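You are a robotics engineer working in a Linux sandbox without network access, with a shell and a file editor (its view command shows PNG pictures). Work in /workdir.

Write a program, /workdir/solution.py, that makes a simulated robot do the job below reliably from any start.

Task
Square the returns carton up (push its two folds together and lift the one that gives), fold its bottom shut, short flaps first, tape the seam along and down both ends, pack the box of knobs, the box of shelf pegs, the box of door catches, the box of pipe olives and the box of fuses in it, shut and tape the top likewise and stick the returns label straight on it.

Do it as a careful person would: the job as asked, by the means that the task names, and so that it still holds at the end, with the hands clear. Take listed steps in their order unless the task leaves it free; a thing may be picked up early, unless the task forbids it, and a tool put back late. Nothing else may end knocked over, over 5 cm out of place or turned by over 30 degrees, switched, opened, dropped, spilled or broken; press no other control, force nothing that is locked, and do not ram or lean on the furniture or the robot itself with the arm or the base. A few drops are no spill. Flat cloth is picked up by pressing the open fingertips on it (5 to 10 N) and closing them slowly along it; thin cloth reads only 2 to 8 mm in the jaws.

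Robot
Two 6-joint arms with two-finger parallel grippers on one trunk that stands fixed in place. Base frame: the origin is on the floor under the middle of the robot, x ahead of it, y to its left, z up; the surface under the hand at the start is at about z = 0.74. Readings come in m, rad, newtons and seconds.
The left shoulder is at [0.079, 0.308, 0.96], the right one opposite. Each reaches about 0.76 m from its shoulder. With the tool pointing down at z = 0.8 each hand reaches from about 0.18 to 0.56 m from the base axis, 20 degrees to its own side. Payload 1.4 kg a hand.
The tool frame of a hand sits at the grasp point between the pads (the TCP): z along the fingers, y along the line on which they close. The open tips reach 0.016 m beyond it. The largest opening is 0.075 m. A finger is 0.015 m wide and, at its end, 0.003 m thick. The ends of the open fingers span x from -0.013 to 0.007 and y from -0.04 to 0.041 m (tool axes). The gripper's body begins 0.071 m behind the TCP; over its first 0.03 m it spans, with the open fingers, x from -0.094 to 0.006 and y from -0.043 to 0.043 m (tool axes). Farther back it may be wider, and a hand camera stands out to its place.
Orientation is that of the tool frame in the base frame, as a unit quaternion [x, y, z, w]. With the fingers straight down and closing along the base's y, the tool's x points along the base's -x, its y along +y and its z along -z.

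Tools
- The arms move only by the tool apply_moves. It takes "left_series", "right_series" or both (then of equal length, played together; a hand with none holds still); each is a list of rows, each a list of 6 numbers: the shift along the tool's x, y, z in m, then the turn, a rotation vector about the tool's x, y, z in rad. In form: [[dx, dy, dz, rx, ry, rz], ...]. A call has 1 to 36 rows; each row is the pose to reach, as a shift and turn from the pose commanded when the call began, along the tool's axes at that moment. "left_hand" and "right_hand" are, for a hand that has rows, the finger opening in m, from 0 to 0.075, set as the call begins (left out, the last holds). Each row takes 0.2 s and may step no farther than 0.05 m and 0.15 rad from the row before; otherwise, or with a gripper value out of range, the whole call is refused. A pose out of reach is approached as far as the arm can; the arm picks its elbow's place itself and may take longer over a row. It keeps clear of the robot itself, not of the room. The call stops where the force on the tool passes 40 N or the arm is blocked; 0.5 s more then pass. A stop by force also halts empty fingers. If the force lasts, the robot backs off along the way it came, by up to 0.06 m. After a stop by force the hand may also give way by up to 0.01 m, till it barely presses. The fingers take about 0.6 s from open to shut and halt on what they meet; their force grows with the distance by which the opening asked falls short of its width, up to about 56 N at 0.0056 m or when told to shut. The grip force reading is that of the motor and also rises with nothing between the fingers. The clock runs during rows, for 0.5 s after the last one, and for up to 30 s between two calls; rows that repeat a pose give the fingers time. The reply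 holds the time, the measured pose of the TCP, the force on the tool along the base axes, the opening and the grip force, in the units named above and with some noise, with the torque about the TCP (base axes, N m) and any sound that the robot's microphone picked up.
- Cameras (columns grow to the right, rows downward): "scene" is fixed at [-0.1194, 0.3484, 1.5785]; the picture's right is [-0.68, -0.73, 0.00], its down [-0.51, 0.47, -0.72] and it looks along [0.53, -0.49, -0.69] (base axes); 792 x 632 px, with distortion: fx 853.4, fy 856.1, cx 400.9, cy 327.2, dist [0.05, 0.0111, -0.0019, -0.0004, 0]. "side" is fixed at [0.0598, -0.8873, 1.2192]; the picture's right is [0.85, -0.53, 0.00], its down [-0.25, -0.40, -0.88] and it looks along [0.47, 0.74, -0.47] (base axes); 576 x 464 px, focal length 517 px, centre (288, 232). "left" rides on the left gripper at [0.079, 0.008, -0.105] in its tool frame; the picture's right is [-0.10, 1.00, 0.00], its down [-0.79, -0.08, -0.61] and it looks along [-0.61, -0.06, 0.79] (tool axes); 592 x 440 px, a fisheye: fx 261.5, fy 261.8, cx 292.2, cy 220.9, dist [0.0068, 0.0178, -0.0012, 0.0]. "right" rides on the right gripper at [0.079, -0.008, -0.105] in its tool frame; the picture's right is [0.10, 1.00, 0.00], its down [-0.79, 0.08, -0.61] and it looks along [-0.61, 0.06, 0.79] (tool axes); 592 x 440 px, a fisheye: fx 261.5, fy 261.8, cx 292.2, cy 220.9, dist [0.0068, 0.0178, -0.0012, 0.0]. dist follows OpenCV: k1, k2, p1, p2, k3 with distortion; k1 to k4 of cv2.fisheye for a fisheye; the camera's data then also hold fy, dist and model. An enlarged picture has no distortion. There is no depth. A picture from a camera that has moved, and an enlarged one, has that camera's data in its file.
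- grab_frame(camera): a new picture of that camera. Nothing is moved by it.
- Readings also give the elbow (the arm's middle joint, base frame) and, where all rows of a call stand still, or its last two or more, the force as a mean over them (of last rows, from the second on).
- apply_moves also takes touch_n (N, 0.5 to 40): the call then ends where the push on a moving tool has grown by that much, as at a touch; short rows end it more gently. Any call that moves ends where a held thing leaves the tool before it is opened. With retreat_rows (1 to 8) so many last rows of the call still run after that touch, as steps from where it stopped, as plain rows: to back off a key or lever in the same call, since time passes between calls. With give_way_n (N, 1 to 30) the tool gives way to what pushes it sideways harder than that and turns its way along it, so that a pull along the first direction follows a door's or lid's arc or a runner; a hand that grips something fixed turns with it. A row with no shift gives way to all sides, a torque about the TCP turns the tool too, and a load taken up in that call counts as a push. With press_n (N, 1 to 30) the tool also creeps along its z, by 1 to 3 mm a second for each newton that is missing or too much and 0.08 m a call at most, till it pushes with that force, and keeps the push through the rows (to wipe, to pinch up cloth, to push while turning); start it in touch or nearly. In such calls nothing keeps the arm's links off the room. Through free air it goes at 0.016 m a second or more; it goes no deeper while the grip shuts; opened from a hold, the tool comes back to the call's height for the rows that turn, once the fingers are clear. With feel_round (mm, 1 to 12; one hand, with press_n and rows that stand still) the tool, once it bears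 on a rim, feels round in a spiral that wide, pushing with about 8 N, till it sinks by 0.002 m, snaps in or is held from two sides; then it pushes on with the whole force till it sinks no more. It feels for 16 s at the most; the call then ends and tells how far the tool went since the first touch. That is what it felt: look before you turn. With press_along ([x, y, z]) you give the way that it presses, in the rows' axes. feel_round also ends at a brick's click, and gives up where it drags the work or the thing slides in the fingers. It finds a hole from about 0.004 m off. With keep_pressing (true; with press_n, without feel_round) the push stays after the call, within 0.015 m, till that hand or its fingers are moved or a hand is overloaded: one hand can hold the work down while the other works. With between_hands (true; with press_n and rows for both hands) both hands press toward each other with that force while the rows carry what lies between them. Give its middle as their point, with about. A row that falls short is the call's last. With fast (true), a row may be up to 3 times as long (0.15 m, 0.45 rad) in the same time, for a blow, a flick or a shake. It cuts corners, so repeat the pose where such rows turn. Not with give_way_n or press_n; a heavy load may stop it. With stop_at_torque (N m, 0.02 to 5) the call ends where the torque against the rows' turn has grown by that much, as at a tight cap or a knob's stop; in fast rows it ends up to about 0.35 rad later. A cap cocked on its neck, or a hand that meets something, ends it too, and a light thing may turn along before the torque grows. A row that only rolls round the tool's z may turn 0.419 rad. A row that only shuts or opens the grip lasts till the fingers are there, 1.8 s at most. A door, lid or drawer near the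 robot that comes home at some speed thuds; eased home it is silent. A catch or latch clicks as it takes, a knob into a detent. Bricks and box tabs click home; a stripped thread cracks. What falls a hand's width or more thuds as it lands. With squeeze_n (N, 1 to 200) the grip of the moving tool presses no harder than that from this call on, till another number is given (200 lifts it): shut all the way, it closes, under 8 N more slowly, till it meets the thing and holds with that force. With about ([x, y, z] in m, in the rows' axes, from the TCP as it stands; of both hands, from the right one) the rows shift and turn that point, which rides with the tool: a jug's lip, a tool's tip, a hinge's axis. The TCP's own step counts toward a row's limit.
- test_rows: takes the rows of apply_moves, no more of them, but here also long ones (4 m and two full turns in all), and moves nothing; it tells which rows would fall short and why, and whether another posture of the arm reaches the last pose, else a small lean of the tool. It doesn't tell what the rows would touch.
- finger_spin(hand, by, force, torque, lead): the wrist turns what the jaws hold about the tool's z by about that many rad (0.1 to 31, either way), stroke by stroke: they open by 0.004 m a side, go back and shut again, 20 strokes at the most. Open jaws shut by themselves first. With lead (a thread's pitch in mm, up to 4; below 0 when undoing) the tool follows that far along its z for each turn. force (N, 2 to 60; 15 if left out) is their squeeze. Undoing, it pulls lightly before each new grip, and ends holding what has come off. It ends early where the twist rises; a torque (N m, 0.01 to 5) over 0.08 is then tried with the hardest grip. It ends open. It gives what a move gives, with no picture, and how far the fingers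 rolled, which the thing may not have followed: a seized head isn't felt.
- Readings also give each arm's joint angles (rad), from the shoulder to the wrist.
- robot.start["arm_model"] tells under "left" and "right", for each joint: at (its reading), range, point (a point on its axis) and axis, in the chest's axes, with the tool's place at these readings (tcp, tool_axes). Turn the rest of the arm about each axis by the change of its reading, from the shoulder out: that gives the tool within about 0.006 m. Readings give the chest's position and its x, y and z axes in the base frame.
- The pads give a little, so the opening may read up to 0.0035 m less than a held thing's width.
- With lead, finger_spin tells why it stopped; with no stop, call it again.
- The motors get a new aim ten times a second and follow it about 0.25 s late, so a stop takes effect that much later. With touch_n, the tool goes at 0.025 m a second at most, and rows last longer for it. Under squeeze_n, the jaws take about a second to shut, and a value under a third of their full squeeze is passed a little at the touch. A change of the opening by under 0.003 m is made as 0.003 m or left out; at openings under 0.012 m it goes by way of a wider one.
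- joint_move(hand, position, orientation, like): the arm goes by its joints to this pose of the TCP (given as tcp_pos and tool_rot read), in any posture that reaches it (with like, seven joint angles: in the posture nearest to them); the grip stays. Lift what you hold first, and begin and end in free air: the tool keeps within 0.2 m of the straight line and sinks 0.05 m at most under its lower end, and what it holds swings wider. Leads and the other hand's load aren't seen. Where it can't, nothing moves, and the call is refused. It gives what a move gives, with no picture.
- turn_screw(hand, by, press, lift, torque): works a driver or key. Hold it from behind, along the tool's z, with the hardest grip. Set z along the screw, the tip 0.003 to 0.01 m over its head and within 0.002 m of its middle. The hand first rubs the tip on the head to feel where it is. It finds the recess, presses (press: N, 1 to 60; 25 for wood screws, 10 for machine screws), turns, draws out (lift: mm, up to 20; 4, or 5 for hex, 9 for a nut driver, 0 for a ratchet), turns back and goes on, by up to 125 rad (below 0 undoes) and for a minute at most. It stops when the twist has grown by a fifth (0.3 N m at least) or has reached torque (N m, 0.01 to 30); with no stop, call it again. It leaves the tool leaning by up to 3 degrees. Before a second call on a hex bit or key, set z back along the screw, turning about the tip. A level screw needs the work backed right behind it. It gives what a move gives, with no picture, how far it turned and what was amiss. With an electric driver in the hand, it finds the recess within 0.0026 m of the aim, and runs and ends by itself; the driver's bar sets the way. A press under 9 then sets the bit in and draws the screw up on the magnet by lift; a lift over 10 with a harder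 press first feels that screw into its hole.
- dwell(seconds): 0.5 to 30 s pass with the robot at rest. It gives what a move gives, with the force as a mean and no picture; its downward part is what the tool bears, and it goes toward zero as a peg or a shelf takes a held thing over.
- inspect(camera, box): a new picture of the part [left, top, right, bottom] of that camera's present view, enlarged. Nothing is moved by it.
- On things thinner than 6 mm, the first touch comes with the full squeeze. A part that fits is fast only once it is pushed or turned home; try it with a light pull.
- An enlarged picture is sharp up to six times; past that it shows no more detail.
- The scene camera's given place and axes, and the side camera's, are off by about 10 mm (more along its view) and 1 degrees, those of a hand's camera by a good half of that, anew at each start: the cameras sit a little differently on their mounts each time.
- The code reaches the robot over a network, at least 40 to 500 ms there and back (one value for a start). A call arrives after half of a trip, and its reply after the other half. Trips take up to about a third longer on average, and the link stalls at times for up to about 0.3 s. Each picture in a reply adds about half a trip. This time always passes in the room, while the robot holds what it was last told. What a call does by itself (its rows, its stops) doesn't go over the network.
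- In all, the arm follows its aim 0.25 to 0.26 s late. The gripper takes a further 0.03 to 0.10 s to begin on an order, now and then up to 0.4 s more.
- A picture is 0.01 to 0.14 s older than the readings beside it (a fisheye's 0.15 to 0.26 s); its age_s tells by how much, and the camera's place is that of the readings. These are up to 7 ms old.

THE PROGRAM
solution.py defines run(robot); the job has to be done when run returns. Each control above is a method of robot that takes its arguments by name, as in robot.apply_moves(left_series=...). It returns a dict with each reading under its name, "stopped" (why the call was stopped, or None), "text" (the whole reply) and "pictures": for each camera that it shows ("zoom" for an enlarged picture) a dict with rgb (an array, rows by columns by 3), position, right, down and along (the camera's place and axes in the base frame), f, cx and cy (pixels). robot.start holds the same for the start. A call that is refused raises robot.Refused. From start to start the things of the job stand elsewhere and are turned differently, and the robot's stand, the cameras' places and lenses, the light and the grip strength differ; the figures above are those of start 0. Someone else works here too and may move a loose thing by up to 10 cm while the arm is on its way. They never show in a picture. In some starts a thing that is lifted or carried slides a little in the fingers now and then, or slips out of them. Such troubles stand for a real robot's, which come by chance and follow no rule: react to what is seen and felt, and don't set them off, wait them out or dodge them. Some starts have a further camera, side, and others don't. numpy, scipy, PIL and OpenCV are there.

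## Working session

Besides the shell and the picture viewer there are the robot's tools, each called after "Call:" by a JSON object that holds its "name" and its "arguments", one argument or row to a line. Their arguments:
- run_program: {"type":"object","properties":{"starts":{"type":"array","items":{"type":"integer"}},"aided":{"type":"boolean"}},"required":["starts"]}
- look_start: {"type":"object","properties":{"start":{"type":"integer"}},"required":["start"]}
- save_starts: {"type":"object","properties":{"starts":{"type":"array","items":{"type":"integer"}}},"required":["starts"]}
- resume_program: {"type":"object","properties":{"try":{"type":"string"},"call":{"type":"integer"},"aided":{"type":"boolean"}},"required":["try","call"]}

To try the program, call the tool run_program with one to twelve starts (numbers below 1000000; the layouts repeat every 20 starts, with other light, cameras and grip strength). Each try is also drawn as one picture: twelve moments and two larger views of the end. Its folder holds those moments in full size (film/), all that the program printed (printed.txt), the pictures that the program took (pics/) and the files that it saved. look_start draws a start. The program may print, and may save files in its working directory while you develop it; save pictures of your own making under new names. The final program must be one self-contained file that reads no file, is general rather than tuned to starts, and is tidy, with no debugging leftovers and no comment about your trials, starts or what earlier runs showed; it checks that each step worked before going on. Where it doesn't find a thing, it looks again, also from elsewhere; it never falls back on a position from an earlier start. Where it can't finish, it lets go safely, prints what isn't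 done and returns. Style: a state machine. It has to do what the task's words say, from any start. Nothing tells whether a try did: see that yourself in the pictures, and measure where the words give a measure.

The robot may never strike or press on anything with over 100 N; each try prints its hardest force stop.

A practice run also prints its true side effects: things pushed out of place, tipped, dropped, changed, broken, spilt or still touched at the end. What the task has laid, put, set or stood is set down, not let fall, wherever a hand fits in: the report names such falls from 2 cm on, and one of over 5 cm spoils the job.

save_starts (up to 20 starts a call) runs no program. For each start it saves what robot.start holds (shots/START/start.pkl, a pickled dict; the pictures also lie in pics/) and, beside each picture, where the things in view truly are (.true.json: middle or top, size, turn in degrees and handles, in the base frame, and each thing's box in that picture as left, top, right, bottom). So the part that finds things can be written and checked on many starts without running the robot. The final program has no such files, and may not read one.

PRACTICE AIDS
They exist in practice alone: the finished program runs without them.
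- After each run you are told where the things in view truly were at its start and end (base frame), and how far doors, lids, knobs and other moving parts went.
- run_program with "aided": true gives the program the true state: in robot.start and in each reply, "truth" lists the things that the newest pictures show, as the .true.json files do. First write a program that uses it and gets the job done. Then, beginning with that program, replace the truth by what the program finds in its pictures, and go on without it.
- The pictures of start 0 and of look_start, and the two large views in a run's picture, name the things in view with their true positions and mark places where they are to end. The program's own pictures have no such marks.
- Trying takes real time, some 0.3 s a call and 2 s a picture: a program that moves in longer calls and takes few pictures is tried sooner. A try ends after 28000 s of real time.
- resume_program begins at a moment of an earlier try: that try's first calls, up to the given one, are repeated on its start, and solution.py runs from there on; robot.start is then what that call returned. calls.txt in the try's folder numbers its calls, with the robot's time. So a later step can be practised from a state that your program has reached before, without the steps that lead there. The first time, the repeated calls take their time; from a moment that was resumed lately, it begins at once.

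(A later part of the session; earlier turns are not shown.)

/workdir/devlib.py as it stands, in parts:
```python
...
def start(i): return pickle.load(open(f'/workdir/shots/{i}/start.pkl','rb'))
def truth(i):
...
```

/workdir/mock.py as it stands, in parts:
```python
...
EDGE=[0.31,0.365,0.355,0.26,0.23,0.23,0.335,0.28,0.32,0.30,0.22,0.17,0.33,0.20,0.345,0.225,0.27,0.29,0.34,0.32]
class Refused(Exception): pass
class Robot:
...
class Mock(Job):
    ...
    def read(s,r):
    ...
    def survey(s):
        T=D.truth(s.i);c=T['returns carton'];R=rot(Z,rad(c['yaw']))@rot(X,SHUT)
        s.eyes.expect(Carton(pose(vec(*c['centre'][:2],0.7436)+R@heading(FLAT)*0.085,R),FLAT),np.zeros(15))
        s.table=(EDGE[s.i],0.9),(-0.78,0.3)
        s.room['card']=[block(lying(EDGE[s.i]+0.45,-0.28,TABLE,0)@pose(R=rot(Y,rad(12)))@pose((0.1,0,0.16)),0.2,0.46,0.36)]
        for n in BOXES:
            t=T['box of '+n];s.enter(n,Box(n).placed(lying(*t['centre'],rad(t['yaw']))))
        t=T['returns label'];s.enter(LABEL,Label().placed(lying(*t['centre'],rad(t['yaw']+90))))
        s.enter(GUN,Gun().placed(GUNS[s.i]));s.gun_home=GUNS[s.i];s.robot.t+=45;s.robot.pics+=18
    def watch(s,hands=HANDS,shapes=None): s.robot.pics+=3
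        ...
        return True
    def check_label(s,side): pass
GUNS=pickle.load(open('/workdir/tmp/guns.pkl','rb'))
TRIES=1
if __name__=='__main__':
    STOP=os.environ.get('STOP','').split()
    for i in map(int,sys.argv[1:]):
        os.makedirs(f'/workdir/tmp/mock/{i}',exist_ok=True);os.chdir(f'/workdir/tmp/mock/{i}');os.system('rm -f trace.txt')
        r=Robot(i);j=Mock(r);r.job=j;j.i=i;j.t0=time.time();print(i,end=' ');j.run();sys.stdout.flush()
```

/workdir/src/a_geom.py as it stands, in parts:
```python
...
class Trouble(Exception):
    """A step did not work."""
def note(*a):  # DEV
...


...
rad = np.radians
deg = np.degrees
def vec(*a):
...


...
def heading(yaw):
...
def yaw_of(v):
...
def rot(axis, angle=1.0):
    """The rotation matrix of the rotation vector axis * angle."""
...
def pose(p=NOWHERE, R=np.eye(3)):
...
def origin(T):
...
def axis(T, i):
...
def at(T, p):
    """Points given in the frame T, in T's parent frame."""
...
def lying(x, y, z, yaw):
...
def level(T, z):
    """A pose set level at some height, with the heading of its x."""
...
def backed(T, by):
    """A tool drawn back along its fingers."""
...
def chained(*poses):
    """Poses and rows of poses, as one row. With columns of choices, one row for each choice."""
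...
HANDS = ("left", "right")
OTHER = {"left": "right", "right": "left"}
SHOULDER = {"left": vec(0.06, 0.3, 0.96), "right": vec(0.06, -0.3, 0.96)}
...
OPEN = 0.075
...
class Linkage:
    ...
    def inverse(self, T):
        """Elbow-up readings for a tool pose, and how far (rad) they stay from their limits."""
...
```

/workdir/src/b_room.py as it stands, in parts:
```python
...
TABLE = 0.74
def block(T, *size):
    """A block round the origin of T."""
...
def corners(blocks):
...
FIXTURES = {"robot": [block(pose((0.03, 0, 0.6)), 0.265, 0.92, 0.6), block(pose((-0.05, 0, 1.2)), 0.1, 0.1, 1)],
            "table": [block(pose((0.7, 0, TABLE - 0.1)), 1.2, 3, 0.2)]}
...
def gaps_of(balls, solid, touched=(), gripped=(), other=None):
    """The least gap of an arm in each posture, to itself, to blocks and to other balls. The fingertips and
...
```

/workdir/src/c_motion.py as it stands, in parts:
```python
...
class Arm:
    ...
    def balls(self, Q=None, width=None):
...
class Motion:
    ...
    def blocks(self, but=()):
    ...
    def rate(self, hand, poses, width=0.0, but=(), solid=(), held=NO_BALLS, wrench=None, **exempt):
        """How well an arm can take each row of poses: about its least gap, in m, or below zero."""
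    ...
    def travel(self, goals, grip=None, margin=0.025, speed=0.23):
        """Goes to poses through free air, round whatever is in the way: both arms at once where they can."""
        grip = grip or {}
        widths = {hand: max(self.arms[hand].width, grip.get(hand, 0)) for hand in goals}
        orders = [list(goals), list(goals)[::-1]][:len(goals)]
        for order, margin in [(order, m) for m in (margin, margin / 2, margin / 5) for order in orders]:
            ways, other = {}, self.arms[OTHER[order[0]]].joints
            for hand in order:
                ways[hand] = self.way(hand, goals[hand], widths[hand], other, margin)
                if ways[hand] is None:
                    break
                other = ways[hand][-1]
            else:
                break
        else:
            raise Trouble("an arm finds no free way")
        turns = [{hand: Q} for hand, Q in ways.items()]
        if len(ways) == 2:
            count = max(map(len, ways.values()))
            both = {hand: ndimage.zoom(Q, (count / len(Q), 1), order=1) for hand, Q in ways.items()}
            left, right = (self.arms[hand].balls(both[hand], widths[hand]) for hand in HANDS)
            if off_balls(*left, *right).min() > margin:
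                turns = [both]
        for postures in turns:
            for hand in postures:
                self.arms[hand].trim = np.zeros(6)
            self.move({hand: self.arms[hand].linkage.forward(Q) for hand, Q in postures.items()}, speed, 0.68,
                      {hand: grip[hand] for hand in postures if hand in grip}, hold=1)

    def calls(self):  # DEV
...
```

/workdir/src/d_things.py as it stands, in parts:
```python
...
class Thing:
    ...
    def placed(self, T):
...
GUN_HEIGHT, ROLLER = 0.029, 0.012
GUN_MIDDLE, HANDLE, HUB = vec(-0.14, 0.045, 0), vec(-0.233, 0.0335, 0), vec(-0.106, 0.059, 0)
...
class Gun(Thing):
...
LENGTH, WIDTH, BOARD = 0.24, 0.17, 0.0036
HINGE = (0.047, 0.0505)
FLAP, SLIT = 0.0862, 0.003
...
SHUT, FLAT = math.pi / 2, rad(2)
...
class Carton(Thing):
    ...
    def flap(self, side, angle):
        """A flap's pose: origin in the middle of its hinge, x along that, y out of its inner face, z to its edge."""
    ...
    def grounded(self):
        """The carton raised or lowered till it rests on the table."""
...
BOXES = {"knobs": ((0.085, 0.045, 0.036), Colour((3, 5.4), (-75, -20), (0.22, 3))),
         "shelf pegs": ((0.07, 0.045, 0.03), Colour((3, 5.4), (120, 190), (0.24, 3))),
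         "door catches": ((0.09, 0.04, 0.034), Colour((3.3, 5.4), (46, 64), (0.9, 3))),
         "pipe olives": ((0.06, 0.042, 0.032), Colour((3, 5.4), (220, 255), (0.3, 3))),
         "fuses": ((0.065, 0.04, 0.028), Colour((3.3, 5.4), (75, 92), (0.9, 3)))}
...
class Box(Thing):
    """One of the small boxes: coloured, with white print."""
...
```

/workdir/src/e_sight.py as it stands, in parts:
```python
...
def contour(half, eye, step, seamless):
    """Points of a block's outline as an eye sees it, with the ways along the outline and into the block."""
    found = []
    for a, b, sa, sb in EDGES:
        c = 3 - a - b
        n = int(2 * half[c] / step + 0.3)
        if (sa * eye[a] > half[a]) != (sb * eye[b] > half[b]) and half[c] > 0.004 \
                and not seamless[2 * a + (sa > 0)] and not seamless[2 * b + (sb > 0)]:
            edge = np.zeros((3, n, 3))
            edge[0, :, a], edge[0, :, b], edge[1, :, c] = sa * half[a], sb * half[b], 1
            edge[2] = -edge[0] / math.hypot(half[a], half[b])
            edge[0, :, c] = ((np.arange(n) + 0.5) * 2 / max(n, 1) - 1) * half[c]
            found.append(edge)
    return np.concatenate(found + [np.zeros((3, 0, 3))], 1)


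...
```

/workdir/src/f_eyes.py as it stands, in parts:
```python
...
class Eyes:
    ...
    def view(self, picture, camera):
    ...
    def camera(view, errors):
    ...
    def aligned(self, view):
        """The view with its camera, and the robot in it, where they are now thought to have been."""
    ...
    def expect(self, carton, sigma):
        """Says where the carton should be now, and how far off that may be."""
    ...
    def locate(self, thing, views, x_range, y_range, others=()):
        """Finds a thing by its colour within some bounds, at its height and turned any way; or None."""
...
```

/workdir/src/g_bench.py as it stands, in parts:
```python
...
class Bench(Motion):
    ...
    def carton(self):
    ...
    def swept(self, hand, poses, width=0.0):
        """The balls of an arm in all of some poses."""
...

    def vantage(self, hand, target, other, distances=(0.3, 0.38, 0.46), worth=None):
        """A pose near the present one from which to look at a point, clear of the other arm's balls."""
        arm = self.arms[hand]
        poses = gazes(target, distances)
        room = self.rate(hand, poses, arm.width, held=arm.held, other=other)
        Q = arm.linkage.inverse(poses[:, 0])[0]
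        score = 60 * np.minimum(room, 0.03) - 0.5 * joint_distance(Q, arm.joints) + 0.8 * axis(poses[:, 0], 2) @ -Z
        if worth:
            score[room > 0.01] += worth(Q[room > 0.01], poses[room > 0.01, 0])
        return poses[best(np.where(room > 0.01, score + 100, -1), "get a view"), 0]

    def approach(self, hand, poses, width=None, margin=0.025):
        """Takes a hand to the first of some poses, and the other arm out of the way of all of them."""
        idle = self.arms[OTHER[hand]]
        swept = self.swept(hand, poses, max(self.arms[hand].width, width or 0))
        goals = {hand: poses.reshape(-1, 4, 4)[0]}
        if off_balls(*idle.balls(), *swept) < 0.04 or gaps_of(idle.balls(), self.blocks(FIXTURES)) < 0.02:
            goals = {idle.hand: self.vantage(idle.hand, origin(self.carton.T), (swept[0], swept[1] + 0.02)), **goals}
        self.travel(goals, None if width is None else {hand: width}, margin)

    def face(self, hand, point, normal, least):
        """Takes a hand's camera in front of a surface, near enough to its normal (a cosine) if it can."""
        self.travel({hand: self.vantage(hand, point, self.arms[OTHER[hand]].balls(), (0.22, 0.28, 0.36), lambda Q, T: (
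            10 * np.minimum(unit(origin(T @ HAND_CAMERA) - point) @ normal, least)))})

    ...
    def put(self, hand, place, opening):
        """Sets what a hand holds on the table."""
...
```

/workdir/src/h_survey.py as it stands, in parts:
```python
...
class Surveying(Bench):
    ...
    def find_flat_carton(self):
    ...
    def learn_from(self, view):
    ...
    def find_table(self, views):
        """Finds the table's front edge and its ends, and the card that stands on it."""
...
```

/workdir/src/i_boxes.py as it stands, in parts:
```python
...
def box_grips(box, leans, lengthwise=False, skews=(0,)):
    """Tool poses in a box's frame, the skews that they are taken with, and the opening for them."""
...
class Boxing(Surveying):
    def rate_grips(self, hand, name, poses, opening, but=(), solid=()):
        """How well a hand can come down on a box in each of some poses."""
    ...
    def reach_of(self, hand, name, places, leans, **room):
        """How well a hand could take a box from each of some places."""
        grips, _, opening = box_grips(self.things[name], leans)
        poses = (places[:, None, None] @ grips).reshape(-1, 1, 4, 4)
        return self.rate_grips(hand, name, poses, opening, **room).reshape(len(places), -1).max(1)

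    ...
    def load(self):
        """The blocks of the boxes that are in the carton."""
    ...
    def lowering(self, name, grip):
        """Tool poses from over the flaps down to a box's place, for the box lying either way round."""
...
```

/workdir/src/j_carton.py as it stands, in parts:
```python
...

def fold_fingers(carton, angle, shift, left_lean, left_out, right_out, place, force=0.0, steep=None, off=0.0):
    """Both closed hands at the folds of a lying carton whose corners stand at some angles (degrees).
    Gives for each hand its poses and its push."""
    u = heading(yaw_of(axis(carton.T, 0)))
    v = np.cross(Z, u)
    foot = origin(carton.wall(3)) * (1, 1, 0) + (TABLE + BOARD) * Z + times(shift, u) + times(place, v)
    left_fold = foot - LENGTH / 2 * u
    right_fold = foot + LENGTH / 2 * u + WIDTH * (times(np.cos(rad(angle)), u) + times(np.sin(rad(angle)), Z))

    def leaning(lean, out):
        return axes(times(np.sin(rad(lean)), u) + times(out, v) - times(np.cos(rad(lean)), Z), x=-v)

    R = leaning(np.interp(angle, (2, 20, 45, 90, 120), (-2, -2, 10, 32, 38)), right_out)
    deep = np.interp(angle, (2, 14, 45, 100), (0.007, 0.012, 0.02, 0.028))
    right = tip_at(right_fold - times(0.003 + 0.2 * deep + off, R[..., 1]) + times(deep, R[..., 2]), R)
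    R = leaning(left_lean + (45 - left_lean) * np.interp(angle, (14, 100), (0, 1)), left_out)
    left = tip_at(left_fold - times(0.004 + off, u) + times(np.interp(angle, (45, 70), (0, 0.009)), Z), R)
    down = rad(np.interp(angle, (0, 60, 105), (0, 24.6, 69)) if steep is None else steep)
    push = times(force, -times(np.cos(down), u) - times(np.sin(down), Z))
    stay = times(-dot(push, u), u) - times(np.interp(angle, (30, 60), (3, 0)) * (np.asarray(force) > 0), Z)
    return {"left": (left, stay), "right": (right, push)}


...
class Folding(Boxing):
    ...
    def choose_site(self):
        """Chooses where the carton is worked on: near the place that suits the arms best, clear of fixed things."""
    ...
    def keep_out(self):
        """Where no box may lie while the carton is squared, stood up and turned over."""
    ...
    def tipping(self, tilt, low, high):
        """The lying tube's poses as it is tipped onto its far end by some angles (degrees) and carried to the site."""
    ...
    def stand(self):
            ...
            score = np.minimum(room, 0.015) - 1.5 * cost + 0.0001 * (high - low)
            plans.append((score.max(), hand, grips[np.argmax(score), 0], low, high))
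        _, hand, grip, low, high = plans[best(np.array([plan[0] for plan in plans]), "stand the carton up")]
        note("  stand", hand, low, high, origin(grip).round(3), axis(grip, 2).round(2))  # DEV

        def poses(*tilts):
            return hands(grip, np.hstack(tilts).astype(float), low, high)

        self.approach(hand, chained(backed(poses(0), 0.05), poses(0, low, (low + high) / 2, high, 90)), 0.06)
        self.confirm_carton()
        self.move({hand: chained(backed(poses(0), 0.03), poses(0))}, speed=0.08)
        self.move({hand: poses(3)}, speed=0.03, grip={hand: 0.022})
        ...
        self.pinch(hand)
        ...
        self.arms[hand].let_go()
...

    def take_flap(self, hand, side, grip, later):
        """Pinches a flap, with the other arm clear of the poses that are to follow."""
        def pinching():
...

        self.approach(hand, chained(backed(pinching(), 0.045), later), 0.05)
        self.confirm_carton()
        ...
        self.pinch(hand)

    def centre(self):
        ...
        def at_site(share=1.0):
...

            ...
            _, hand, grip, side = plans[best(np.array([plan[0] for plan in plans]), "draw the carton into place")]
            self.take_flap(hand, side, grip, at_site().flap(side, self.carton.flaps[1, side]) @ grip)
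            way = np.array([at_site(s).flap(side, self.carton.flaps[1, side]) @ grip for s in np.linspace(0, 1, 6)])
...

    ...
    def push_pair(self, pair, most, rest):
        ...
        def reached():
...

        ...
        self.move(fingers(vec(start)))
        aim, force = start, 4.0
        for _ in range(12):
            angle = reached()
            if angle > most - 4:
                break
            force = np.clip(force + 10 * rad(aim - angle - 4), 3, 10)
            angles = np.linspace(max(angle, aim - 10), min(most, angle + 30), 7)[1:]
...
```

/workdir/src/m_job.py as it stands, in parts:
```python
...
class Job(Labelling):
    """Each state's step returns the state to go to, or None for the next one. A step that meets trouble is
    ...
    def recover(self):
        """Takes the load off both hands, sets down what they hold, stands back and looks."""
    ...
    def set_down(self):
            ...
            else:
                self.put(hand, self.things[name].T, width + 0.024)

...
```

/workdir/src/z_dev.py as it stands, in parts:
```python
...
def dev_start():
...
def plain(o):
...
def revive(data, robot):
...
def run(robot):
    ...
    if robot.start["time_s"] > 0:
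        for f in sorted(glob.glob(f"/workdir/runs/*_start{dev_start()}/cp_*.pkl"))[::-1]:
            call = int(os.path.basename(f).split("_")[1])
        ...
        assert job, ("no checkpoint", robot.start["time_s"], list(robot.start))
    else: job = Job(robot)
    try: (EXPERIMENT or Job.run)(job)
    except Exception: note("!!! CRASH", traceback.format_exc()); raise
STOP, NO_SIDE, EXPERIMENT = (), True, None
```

View /workdir/tmp/a.png

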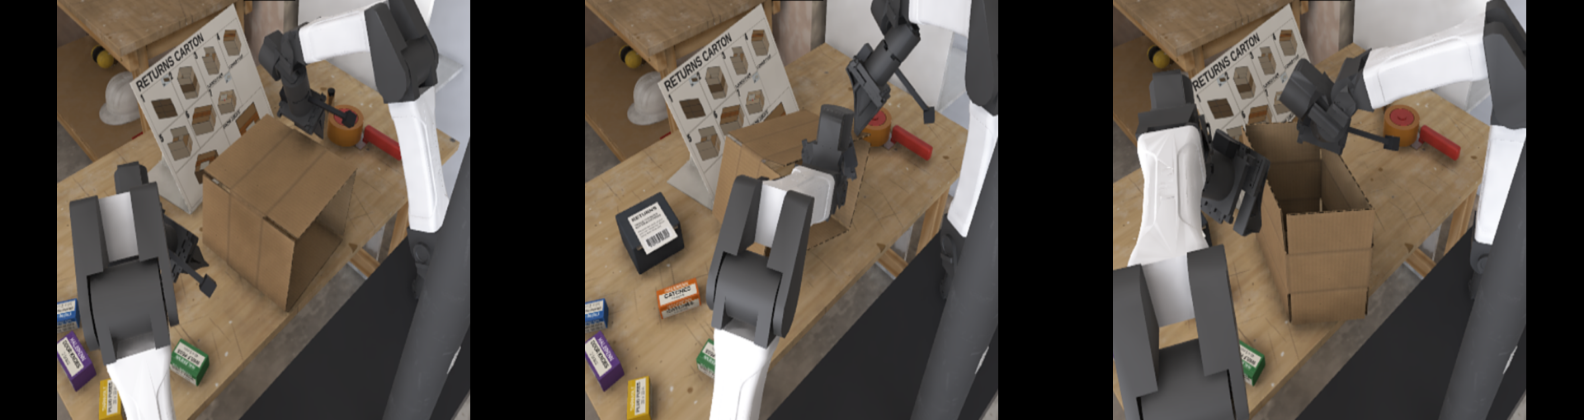

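```bash
cd /workdir
python3 - <<'E'
import re
def sub(f,a,b,n=1):
    s=open(f).read(); assert a in s,(f,a); open(f,'w').write(s.replace(a,b) if n==0 else s.replace(a,b,n))
sub('src/g_bench.py','def vantage(self, hand, target, other, distances=(0.3, 0.38, 0.46), worth=None):','def vantage(self, hand, target, other, distances=(0.3, 0.38, 0.46), worth=None, solid=()):')
sub('src/g_bench.py','room = self.rate(hand, poses, arm.width, held=arm.held, other=other)','room = self.rate(hand, poses, arm.width, solid=solid, held=arm.held, other=other)')
s=open('src/g_bench.py').read()
a=s.index('    def approach(');b=s.index('    def face(')
s=s[:a]+'''    def approach(self, hand, poses, width=None, margin=0.025, sweep=()):
        """Takes a hand to the first of some poses, and the other arm out of the way of all of them and of
        the blocks that the work will sweep through."""
        idle = self.arms[OTHER[hand]]
        middles, radii = self.swept(hand, poses, max(self.arms[hand].width, width or 0))
        goals, sweep = {hand: poses.reshape(-1, 4, 4)[0]}, [(T, half + 0.02) for T, half in sweep]
        if gaps_of(idle.balls(), [*self.blocks(FIXTURES), *sweep], other=(middles, radii + 0.02)) < 0.015:
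            goals = {idle.hand: self.vantage(idle.hand, origin(self.carton.T), (middles, radii + 0.02), solid=sweep), **goals}
        self.travel(goals, None if width is None else {hand: width}, margin)

'''+s[b:]
open('src/g_bench.py','w').write(s)
sub('src/j_carton.py','''        self.approach(hand, chained(backed(poses(0), 0.05), poses(0, low, (low + high) / 2, high, 90)), 0.06)
''','''        tilts = np.linspace(0, 90, 7)
        self.approach(hand, chained(backed(poses(0), 0.05), poses(tilts)), 0.06,
                      sweep=[hull(T) for T in self.tipping(tilts, low, high)])
''')
sub('src/j_carton.py','''def fold_fingers(''','''def hull(T):
    """One block round a carton with its flaps straight."""
    return block(T, LENGTH + 0.03, WIDTH + 0.01, 2 * (HINGE[1] + FLAP))


def fold_fingers(''')
sub('src/j_carton.py','def take_flap(self, hand, side, grip, later):','def take_flap(self, hand, side, grip, later, sweep=()):')
sub('src/j_carton.py','self.approach(hand, chained(backed(pinching(), 0.045), later), 0.05)','self.approach(hand, chained(backed(pinching(), 0.045), later), 0.05, sweep=sweep)')
sub('src/j_carton.py','self.take_flap(hand, side, grip, at_site().flap(side, self.carton.flaps[1, side]) @ grip)','self.take_flap(hand, side, grip, at_site().flap(side, self.carton.flaps[1, side]) @ grip, at_site().blocks())')
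sub('src/j_carton.py','''        aim, force = start, 4.0
        for _ in range(12):
            angle = reached()
            if angle > most - 4:
                break
''','''        aim, angle, force = start, start, 4.0
        for _ in range(12):
            before, angle = angle, reached()
            if angle > most - 4 or (aim == most and most - 9 < angle < before + 2):
                break
''')
sub('src/i_boxes.py','''        poses = (places[:, None, None] @ grips).reshape(-1, 1, 4, 4)
        return self.rate_grips(hand, name, poses, opening, **room).reshape(len(places), -1).max(1)''','''        poses = (places[:, None, None] @ grips).reshape(-1, 1, 4, 4)
        return self.rate_grips(hand, name, poses, opening, **room).reshape(len(places), len(grips)).max(1)''')
sub('src/m_job.py','self.put(hand, self.things[name].T, width + 0.024)','self.put(hand, self.things[name].T, min(OPEN, width + 0.024))')
s=open('src/z_dev.py').read()
a=s.index('        for f in sorted(glob.glob(f"/workdir/runs/*_start');b=s.index('    else: job = Job(robot)')
s=s[:a]+'''        found = []
        for f in glob.glob(f"/workdir/runs/{RESUME}*_start{dev_start()}/cp_*.pkl"):
            call = int(os.path.basename(f).split("_")[1])
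            try: t = [float(l.split()[1]) for l in open(os.path.dirname(f) + "/calls.txt") if l.split()[0] == str(call)]
            except OSError: continue
            if t and abs(t[0] - robot.start["time_s"]) < 2.5: found.append(f)
        f = max(found); d = pickle.load(open(f, "rb"))
        job = revive(d["job"], robot); job.base = d["call"]; job.tries = dict.fromkeys(State, 0); note("resumed", f)
'''+s[b:].replace('STOP, NO_SIDE, EXPERIMENT = (), True, None','STOP, NO_SIDE, EXPERIMENT, RESUME = (), True, None, ""')
open('src/z_dev.py','w').write(s)
# mock: print the stack of the first trouble
s=open('mock.py').read()
s=s.replace("    def check_label(s,side): pass\n","    def check_label(s,side): pass\n    def recover(s):\n        tb=traceback.extract_tb(sys.exc_info()[2]);print(' > '.join(f.name for f in tb[1:]));pickle.dump(plain(s),open('fail.pkl','wb'))\n        if not isinstance(sys.exc_info()[1],Moved): s.tries[s.state]=99\n")
s=s.replace("TRIES=1","TRIES=4")
s=s.replace("print(i,end=' ');j.run();sys.stdout.flush()","print(i,end=' ')\n        try: j.run()\n        except Exception: print(traceback.format_exc()[-600:])\n        sys.stdout.flush()")
open('mock.py','w').write(s)
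E
cat > allmock.sh <<'E'
#!/bin/bash
cd /workdir; export OMP_NUM_THREADS=1 OPENBLAS_NUM_THREADS=1
(python3 mock.py $(seq 0 9) > tmp/s_a.txt 2>&1 & python3 mock.py $(seq 10 19) > tmp/s_b.txt 2>&1; wait); cat tmp/s_a.txt tmp/s_b.txt | grep -v "^Not done" | cut -c1-200
E
chmod +x allmock.sh; time ./allmock.sh
```

```text
0 While trying to pack the boxes: an arm finds no free way.
pack_next > pack > pick > pick > approach > travel
1 While trying to tape the bottom: the arms can't shift the gun.
seal > tape > take_gun > shift_gun > best
2 While trying to make room for the carton: there is no way to move the fuses aside.
clear > make_room
3 While trying to fold the top's long flaps: the arms can't fold a flap.
fold_long > crease > best
4 While trying to make room for the carton: an arm finds no free way.
clear > make_room > shuttle > put > approach > travel
5 While trying to pack the boxes: the arms can't get a view.
pack_next > pack > pick > pick > approach > vantage > best
6 While trying to make room for the carton: there is no way to move the pipe olives aside.
clear > make_room
7 While trying to tape the bottom: the arms can't shift the gun.
seal > tape > take_gun > shift_gun > best
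8 While trying to tape the bottom: the arms can't tape the carton where it stands.
seal > tape > best
9 While trying to make room for the carton: there is no way to move the pipe olives aside.
clear > make_room
10 While trying to make room for the carton: an arm finds no free way.
clear > make_room > shuttle > put > approach > travel
11 While trying to fold the top's long flaps: the arms can't fold a flap.
fold_long > crease > best
12 While trying to make room for the carton: the arms can't get a view.
clear > make_room > shuttle > put > approach > vantage > best
13 While trying to pack the boxes: an arm finds no free way.
pack_next > pack > approach > travel
14 While trying to make room for the carton: there is no way to move the fuses aside.
clear > make_room
15 While trying to pack the boxes: an arm finds no free way.
pack_next > pack > approach > travel
16 While trying to make room for the carton: the arms can't get a view.
clear > make_room > shuttle > put > approach > vantage > best
17 While trying to pack the boxes: the right hand can't pack the shelf pegs.
pack_next > pack
18 While trying to tape the bottom: the arms can't shift the gun.
seal > tape > take_gun > shift_gun > best
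19 While trying to make room for the carton: there is no way to move the pipe olives aside.
clear > make_room
real	0m37.493s
user	1m9.828s
sys	0m3.384s
```

```bash
cd /workdir && python3 - <<'E'
def sub(f,a,b,n=1):
    s=open(f).read(); assert a in s,(f,a); open(f,'w').write(s.replace(a,b) if n==0 else s.replace(a,b,n))
sub('src/c_motion.py','''        else:
            raise Trouble("an arm finds no free way")''','''        else:
            for hand in goals: note("  no way", hand, origin(self.arms[hand].now).round(2), origin(goals[hand]).round(2), "other", origin(self.arms[OTHER[hand]].now).round(2), [(n, round(float(gaps_of(self.arms[hand].balls(Q, widths[hand]), b)), 3)) for Q in (self.arms[hand].meant, self.arms[hand].linkage.inverse(goals[hand])[0]) for n, b in self.room.items() if gaps_of(self.arms[hand].balls(Q, widths[hand]), b) < 0.01], [round(float(gaps_of(self.arms[hand].balls(Q, widths[hand]), [], other=self.arms[OTHER[hand]].balls())), 3) for Q in (self.arms[hand].meant, self.arms[hand].linkage.inverse(goals[hand])[0])])  # DEV
            raise Trouble("an arm finds no free way")''')
E
python3 mock.py 0 4 10 13 15 >/dev/null; for i in 0 4 10 13 15; do echo "-- $i"; grep -v "plan get" tmp/mock/$i/trace.txt | tail -5 | cut -c1-260; done
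```

```text
-- 0
  shuttle knobs by left lean 40 skew 0 to [0.4   0.1   0.758] 150.0
  packing knobs 0.0964 (7, np.float64(-0.0063126696931401945))
  no way left [0.38 0.11 0.84] [ 0.43 -0.05  0.96] other [ 0.37 -0.29  0.98] [] [0.166, 0.179]
  no way right [ 0.37 -0.29  0.98] [0.4  0.1  0.84] other [0.38 0.11 0.84] [] [0.158, -0.066]
!!! TROUBLE PACK an arm finds no free way
-- 4
!!! limit left [-3.14 -0.12  0.57 -0.45  0.    3.14]
  shuttle fuses by right lean 28 skew 0 to [0.26  0.26  0.754] -90.0
  no way left [0.38 0.09 0.84] [ 0.33 -0.14  1.  ] other [ 0.55 -0.12  0.81] [] [0.154, -0.014]
  no way right [ 0.55 -0.12  0.81] [0.26 0.25 0.81] other [0.38 0.09 0.84] [] [0.154, 0.026]
!!! TROUBLE CLEAR an arm finds no free way
-- 10
  shuttle pipe olives by left lean 15 skew 0 to [0.31  0.04  0.756] -150.0
  shuttle fuses by right lean 28 skew 0 to [0.25  0.26  0.754] 90.0
  no way left [0.32 0.04 0.84] [ 0.36 -0.06  1.  ] other [ 0.6  -0.05  0.81] [] [0.079, 0.016]
  no way right [ 0.6  -0.05  0.81] [0.25 0.25 0.81] other [0.32 0.04 0.84] [] [0.079, 0.013]
!!! TROUBLE CLEAR an arm finds no free way
-- 13
=== PACK t=517 calls 194 pics 141 cpu 6
  packing pipe olives 0.1147 (3, np.float64(0.004502332433221651))
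  no way left [0.36 0.01 1.  ] [0.28 0.04 1.05] other [0.3  0.2  0.82] [] [0.066, -0.0]
  no way right [0.3  0.2  0.82] [ 0.4  -0.14  0.98] other [0.36 0.01 1.  ] [] [0.066, -0.013]
!!! TROUBLE PACK an arm finds no free way
-- 15
=== PACK t=392 calls 155 pics 120 cpu 3
  packing knobs 0.1122 (5, np.float64(0.006715588929024581))
  no way left [0.39 0.02 1.  ] [0.33 0.07 1.05] other [0.27 0.18 0.82] [] [0.053, -0.0]
  no way right [0.27 0.18 0.82] [ 0.4  -0.14  0.98] other [0.39 0.02 1.  ] [] [0.053, 0.026]
!!! TROUBLE PACK an arm finds no free way
```

```bash
cd /workdir && cat > tmp/pk.py <<'E'
import sys
sys.path.insert(0,'/workdir/tmp')
from sites import *
for n in BOXES: j.things[n]=Box(n)
for (x,y,yaw) in [(0.39,-0.15,-57),(0.39,-0.12,-54),(0.39,-0.09,-51),(0.42,-0.13,-54),(0.42,-0.10,-51),(0.45,-0.11,-51),(0.45,-0.08,-48)]:
    j.site=lying(x,y,TABLE,rad(yaw));c=Carton(j.site,flaps={(e,s):(0.0 if e>0 else SHUT) for e in (1,-1) for s in range(4)}).grounded();j.eyes.expect(c,np.zeros(15))
    for hand in HANDS:
        s=f'{x} {y} {hand[0]}: '
        for n in BOXES:
            res=[]
            for lean in (0,6,12,18,24,30):
                grips,_,op=box_grips(j.things[n],rad([lean]))
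                b=-1
                for g in grips[:,0]:
                    poses,pitch=j.lowering(n,g)
                    room=j.rate(hand,poses,j.things[n].size[1],gripped=c.blocks(),but=['carton'])
                    b=max(b,room[pitch<0.01].max())
                res.append(max(-99,int(round(1000*b))))
            s+=' | '+' '.join(f'{v:3d}' for v in res)
        print(s)
E
python3 tmp/pk.py
```

```text
0.39 -0.15 l:  | -99 -99 -99 -99 -99 -99 | -99 -99 -99 -99 -99 -99 | -99 -99 -99 -99 -99 -99 | -99 -99 -99 -99 -99 -99 | -99 -99 -99 -99 -99 -99
0.39 -0.15 r:  |  -2   1  -9 -18 -21 -14 |  -5  -3  -9 -16 -21 -14 |   4   4   2 -16 -21 -14 |   7   6   5  -1 -14 -14 |   6   5   4 -11 -21 -14
0.39 -0.12 l:  | -99 -99 -99 -99 -99 -14 | -99 -99 -99 -99 -99 -14 | -99 -99 -99 -99 -99 -14 | -99 -99 -99 -99 -99 -14 | -99 -99 -99 -99 -99 -14
0.39 -0.12 r:  |  -2   1  -9 -18 -21 -14 |  -6  -4  -9 -17 -21 -14 |   4   5   1 -17 -21 -14 |   7   6   5  -1 -14 -14 |   6   5   4 -11 -21 -14
0.39 -0.09 l:  | -99 -99 -99 -99 -21 -14 | -99 -99 -99 -99 -21 -14 | -99 -99 -99 -99 -21 -14 | -99 -99 -99 -99 -21 -14 | -99 -99 -99 -99 -21 -14
0.39 -0.09 r:  |  -2   1  -9 -18 -21 -14 |  -6  -4  -9 -17 -21 -14 |   3   6   1 -17 -21 -14 |   6   6   5  -2 -14 -14 |   6   5   4 -12 -21 -14
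0.42 -0.13 l:  | -99 -99 -99 -99 -99 -99 | -99 -99 -99 -99 -99 -99 | -99 -99 -99 -99 -99 -99 | -99 -99 -99 -99 -99 -99 | -99 -99 -99 -99 -99 -99
0.42 -0.13 r:  |  -2  -7  -9 -18 -21 -14 |  -5  -3  -9 -12 -21 -14 |   5   3   4 -12 -21 -14 |   5   6   5   0 -12 -14 |   6   5   4  -7 -21 -14
0.42 -0.1 l:  | -99 -99 -99 -99 -99 -14 | -99 -99 -99 -99 -99 -14 | -99 -99 -99 -99 -99 -14 | -99 -99 -99 -99 -99 -14 | -99 -99 -99 -99 -99 -14
0.42 -0.1 r:  | -99 -99 -15 -25 -21 -14 |  -7  -3  -9 -13 -21 -14 |   4   3   4 -13 -21 -14 | -99   4   5   0 -13 -14 |   6   5   4  -7 -21 -14
0.45 -0.11 l:  | -99 -99 -99 -99 -99 -99 | -99 -99 -99 -99 -99 -99 | -99 -99 -99 -99 -99 -99 | -99 -99 -99 -99 -99 -99 | -99 -99 -99 -99 -99 -99
0.45 -0.11 r:  | -99 -99 -99 -24 -32 -37 | -99  -9 -10 -10 -21 -14 |   2   3   4  -9 -21 -14 | -99 -99 -99   1 -11 -14 |   5   5   4  -3 -21 -14
0.45 -0.08 l:  | -99 -99 -99 -99 -99 -14 | -99 -99 -99 -99 -99 -14 | -99 -99 -99 -99 -99 -14 | -99 -99 -99 -99 -99 -14 | -99 -99 -99 -99 -99 -14
0.45 -0.08 r:  | -99 -99 -99 -99 -99 -37 | -99 -99 -10 -10 -25 -14 | -99   3   4  -9 -21 -14 | -99 -99 -99 -99 -11 -27 | -99   5   4  -3 -21 -14
```

```bash
cd /workdir && cat > tmp/mkguns.py <<'E'
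import sys,glob
sys.path.insert(0,'/workdir')
import devlib as D
exec(''.join(open(f).read() for f in sorted(glob.glob('/workdir/src/*.py'))))
class R:
    def __init__(s,i): s.start=D.start(i)
    def grab_frame(s,camera): return {'pictures':{camera:s.start['pictures'][camera]}}
Job.show=lambda *a:None
G={}
for i in range(20):
    j=Job(R(i));P=j.robot.start['pictures']
    j.find_flat_carton()
    c=D.truth(i)['returns carton'];Rm=rot(Z,rad(c['yaw']))@rot(X,SHUT)
    j.eyes=Eyes(j);j.eyes.expect(Carton(pose(vec(*c['centre'][:2],0.7436)+Rm@heading(FLAT)*0.085,Rm),FLAT),np.zeros(15)+1e-4)
    views=[j.eyes.view(P[c],c) for c in P]
    ok=[j.learn_from(v) for v in views]
    views=[j.eyes.aligned(v) for v,k in zip(views,ok) if k]
    j.find_table(views)
    g=j.eyes.locate(Gun(),views,(0.2,0.8),(-0.85,-0.4))
    f=j.eyes.last
    T=level((g or f.thing).T,TABLE+GUN_HEIGHT)
    G[i]=dict(gun=T,table=j.table,card=j.room.get('card'))
    cd=j.room.get('card')
    print(i,[v.camera[:2] for v in views],round(f.share,2),at(T,GUN_MIDDLE)[:2].round(3),deg(yaw_of(axis(T,0))).round(),'table',np.round(j.table,2).ravel()[[0,2,3]],'card',cd and (at(cd[0][0],(-0.1,0,-0.16))[:2].round(2),deg(yaw_of(axis(cd[0][0],0))).round()),'carton',c['centre'][:2],c['yaw'],'label',D.truth(i)['returns label']['centre'][:2])
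pickle.dump(G,open('/workdir/tmp/guns.pkl','wb'))
E
cd tmp && time python3 mkguns.py | sed 's/np.float64//g; s/array//g' | tr -d "'"
```

```text
0 [sc, ri, le, si] 0.71 [ 0.513 -0.658] 3.0 table [ 0.27 -0.87  0.33] card (([ 0.7 , -0.31]), (14.0)) carton [0.429, -0.235] -83.0 label [0.654, 0.06]
1 [sc, ri, si] 0.91 [ 0.617 -0.718] 17.0 table [ 0.36 -0.88  0.23] card None carton [0.477, -0.344] -82.0 label [0.671, 0.045]
2 [sc, ri, le, si] 0.71 [ 0.573 -0.559] 18.0 table [ 0.28 -0.78  0.31] card (([ 0.77, -0.3 ]), (2.0)) carton [0.492, -0.187] -71.0 label [0.606, 0.123]
3 [sc, ri, le, si] 0.85 [ 0.487 -0.647] 14.0 table [ 0.26 -0.86  0.33] card (([ 0.74, -0.27]), (-10.0)) carton [0.408, -0.199] -70.0 label [0.589, 0.101]
4 [sc, ri, si] 0.57 [ 0.546 -0.674] -4.0 table [ 0.23 -0.78  0.28] card (([ 0.63, -0.34]), (-1.0)) carton [0.368, -0.279] -73.0 label [0.53, 0.055]
5 [sc, ri, le, si] 0.8 [ 0.452 -0.616] 10.0 table [ 0.23 -0.85  0.32] card (([ 0.72, -0.27]), (-2.0)) carton [0.425, -0.195] -90.0 label [0.53, 0.105]
6 [sc, ri, le, si] 0.68 [ 0.627 -0.64 ] 29.0 table [ 0.31 -0.88  0.27] card (([ 0.82, -0.38]), (0.0)) carton [0.461, -0.215] -65.0 label [0.597, 0.097]
7 [sc, ri, le, si] 0.79 [ 0.568 -0.631] 16.0 table [ 0.28 -0.8   0.39] card (([ 0.75, -0.26]), (2.0)) carton [0.409, -0.207] -64.0 label [0.636, 0.101]
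8 [sc, ri, le, si] 0.73 [ 0.552 -0.578] -12.0 table [ 0.28 -0.86  0.29] card (([ 0.74, -0.26]), (-2.0)) carton [0.531, -0.146] -89.0 label [0.621, 0.092]
9 [sc, ri, le, si] 0.87 [ 0.578 -0.535] 21.0 table [ 0.28 -0.82  0.13] card (([ 0.77, -0.24]), (-3.0)) carton [0.443, -0.173] -94.0 label [0.567, 0.215]
10 [sc, ri, si] 0.76 [ 0.455 -0.623] 11.0 table [ 0.23 -0.76  0.32] card (([ 0.72, -0.28]), (0.0)) carton [0.425, -0.195] -90.0 label [0.53, 0.105]
11 [sc, ri, le, si] 0.66 [ 0.376 -0.514] 0.0 table [ 0.18 -0.72  0.42] card (([ 0.64, -0.24]), (6.0)) carton [0.412, -0.087] -71.0 label [0.521, 0.219]
12 [sc, ri, si] 0.79 [ 0.58  -0.757] 19.0 table [ 0.32 -0.72  0.22] card (([ 0.78, -0.46]), (-4.0)) carton [0.483, -0.29] -94.0 label [0.658, 0.033]
13 [sc, ri, si] 0.79 [ 0.533 -0.612] -9.0 table [ 0.23 -0.82  0.37] card (([ 0.64, -0.24]), (0.0)) carton [0.362, -0.171] -79.0 label [0.536, 0.209]
14 [sc, ri, le, si] 0.8 [ 0.554 -0.672] 11.0 table [ 0.32 -0.73  0.28] card (([ 0.83, -0.38]), (0.0)) carton [0.525, -0.245] -90.0 label [0.63, 0.055]
15 [sc, ri, si] 0.83 [ 0.438 -0.644] 10.0 table [ 0.23 -0.86  0.32] card (([ 0.7 , -0.38]), (-3.0)) carton [0.379, -0.229] -85.0 label [0.546, 0.141]
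16 [sc, ri, le, si] 0.9 [ 0.439 -0.632] 4.0 table [ 0.23 -0.87  0.32] card (([ 0.72, -0.16]), (-2.0)) carton [0.515, -0.216] -103.0 label [0.578, 0.118]
17 [sc, ri, le, si] 0.64 [ 0.458 -0.623] 12.0 table [ 0.23 -0.86  0.4 ] card (([ 0.65, -0.29]), (4.0)) carton [0.447, -0.21] -112.0 label [0.53, 0.148]
18 [sc, ri, le, si] 0.86 [ 0.554 -0.618] 11.0 table [ 0.33 -0.85  0.33] card (([ 0.83, -0.26]), (-2.0)) carton [0.525, -0.195] -90.0 label [0.63, 0.105]
19 [sc, ri, le, si] 0.94 [ 0.561 -0.599] 37.0 table [ 0.28 -0.88  0.32] card (([ 0.75, -0.17]), (0.0)) carton [0.519, -0.197] -108.0 label [0.61, 0.13]
real	0m38.772s
user	1m0.830s
sys	0m1.462s
```

```bash
cd /workdir && python3 - <<'E'
s=open('mock.py').read()
a=s.index("        s.table=(EDGE");b=s.index("        for n in BOXES:")
s=s[:a]+'''        g=GUNS[s.i];front=g['table'][0][0];left=LEFT[s.i]
        s.table=(front,0.9),(left-1.18,left)
        s.room['card']=g['card'] or [block(lying(front+0.45,-0.38,TABLE,0)@pose(R=rot(Y,rad(12)))@pose((0.1,0,0.16)),0.2,0.46,0.36)]
'''+s[b:]
s=s.replace("placed(GUNS[s.i]));s.gun_home=GUNS[s.i]","placed(g['gun']));s.gun_home=g['gun']")
a=s.index("EDGE=");b=s.index("class Refused")
s=s[:a]+"LEFT=[.33,.23,.31,.33,.28,.32,.27,.39,.29,.37,.32,.42,.22,.37,.28,.32,.32,.40,.33,.32]\n"+s[b:]
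s+='''
def plot(j,extra=(),S=520):
    im=np.full((int(.75*S),int(1.0*S),3),255,np.uint8)
    def px(P): return np.stack([(0.45-P[...,1])*S,(0.85-P[...,0])*S],-1).round().astype(np.int32)
    def poly(b,c,fill=False):
        h=cv2.convexHull(px(corners([b])))
        cv2.fillConvexPoly(im,h,c) if fill else cv2.polylines(im,[h],True,c,1,cv2.LINE_AA)
    (f,_),(r,l)=j.table;poly(block(pose(((f+.9)/2,(r+l)/2,0)),.9-f,l-r,1),(225,240,250),True)
    for h in HANDS: cv2.circle(im,tuple(px(SHOULDER[h]).tolist()),int(.48*S),(170,170,170),1)
    col={'knobs':(160,0,130),'shelf pegs':(0,150,0),'door catches':(0,120,255),'pipe olives':(220,80,0),'fuses':(0,200,220)}
    for n,B in j.room.items():
        if n in FIXTURES: continue
        for b in B: poly(b,col.get(n,(80,80,80)),n in col)
    for b,c in extra: poly(b,c)
    cv2.putText(im,str(j.i),(5,20),0,.7,(0,0,0),2);return im
'''
s=s.replace("if __name__=='__main__':","def main():")+"if __name__=='__main__': main()\n"
open('mock.py','w').write(s)
E
cat > tmp/pl.py <<'E'
import sys,os
sys.path.insert(0,'/workdir')
import mock as M
from mock import *
from tools_montage import montage
os.chdir('/workdir/tmp/mock/s');ims=[]
for i in range(20):
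    r=Robot(i);j=Mock(r);r.job=j;j.i=i;j.survey();j.choose_site()
    ims.append(plot(j,[(b,(0,0,255)) for b in j.keep_out()]+[(block(j.site,LENGTH,WIDTH,.1),(255,0,0))],380))
cv2.imwrite('/workdir/tmp/a.png',np.vstack([np.hstack(ims[k:k+4]) for k in range(0,20,4)]))
E
python3 tmp/pl.py
```

```text
(no output)
```

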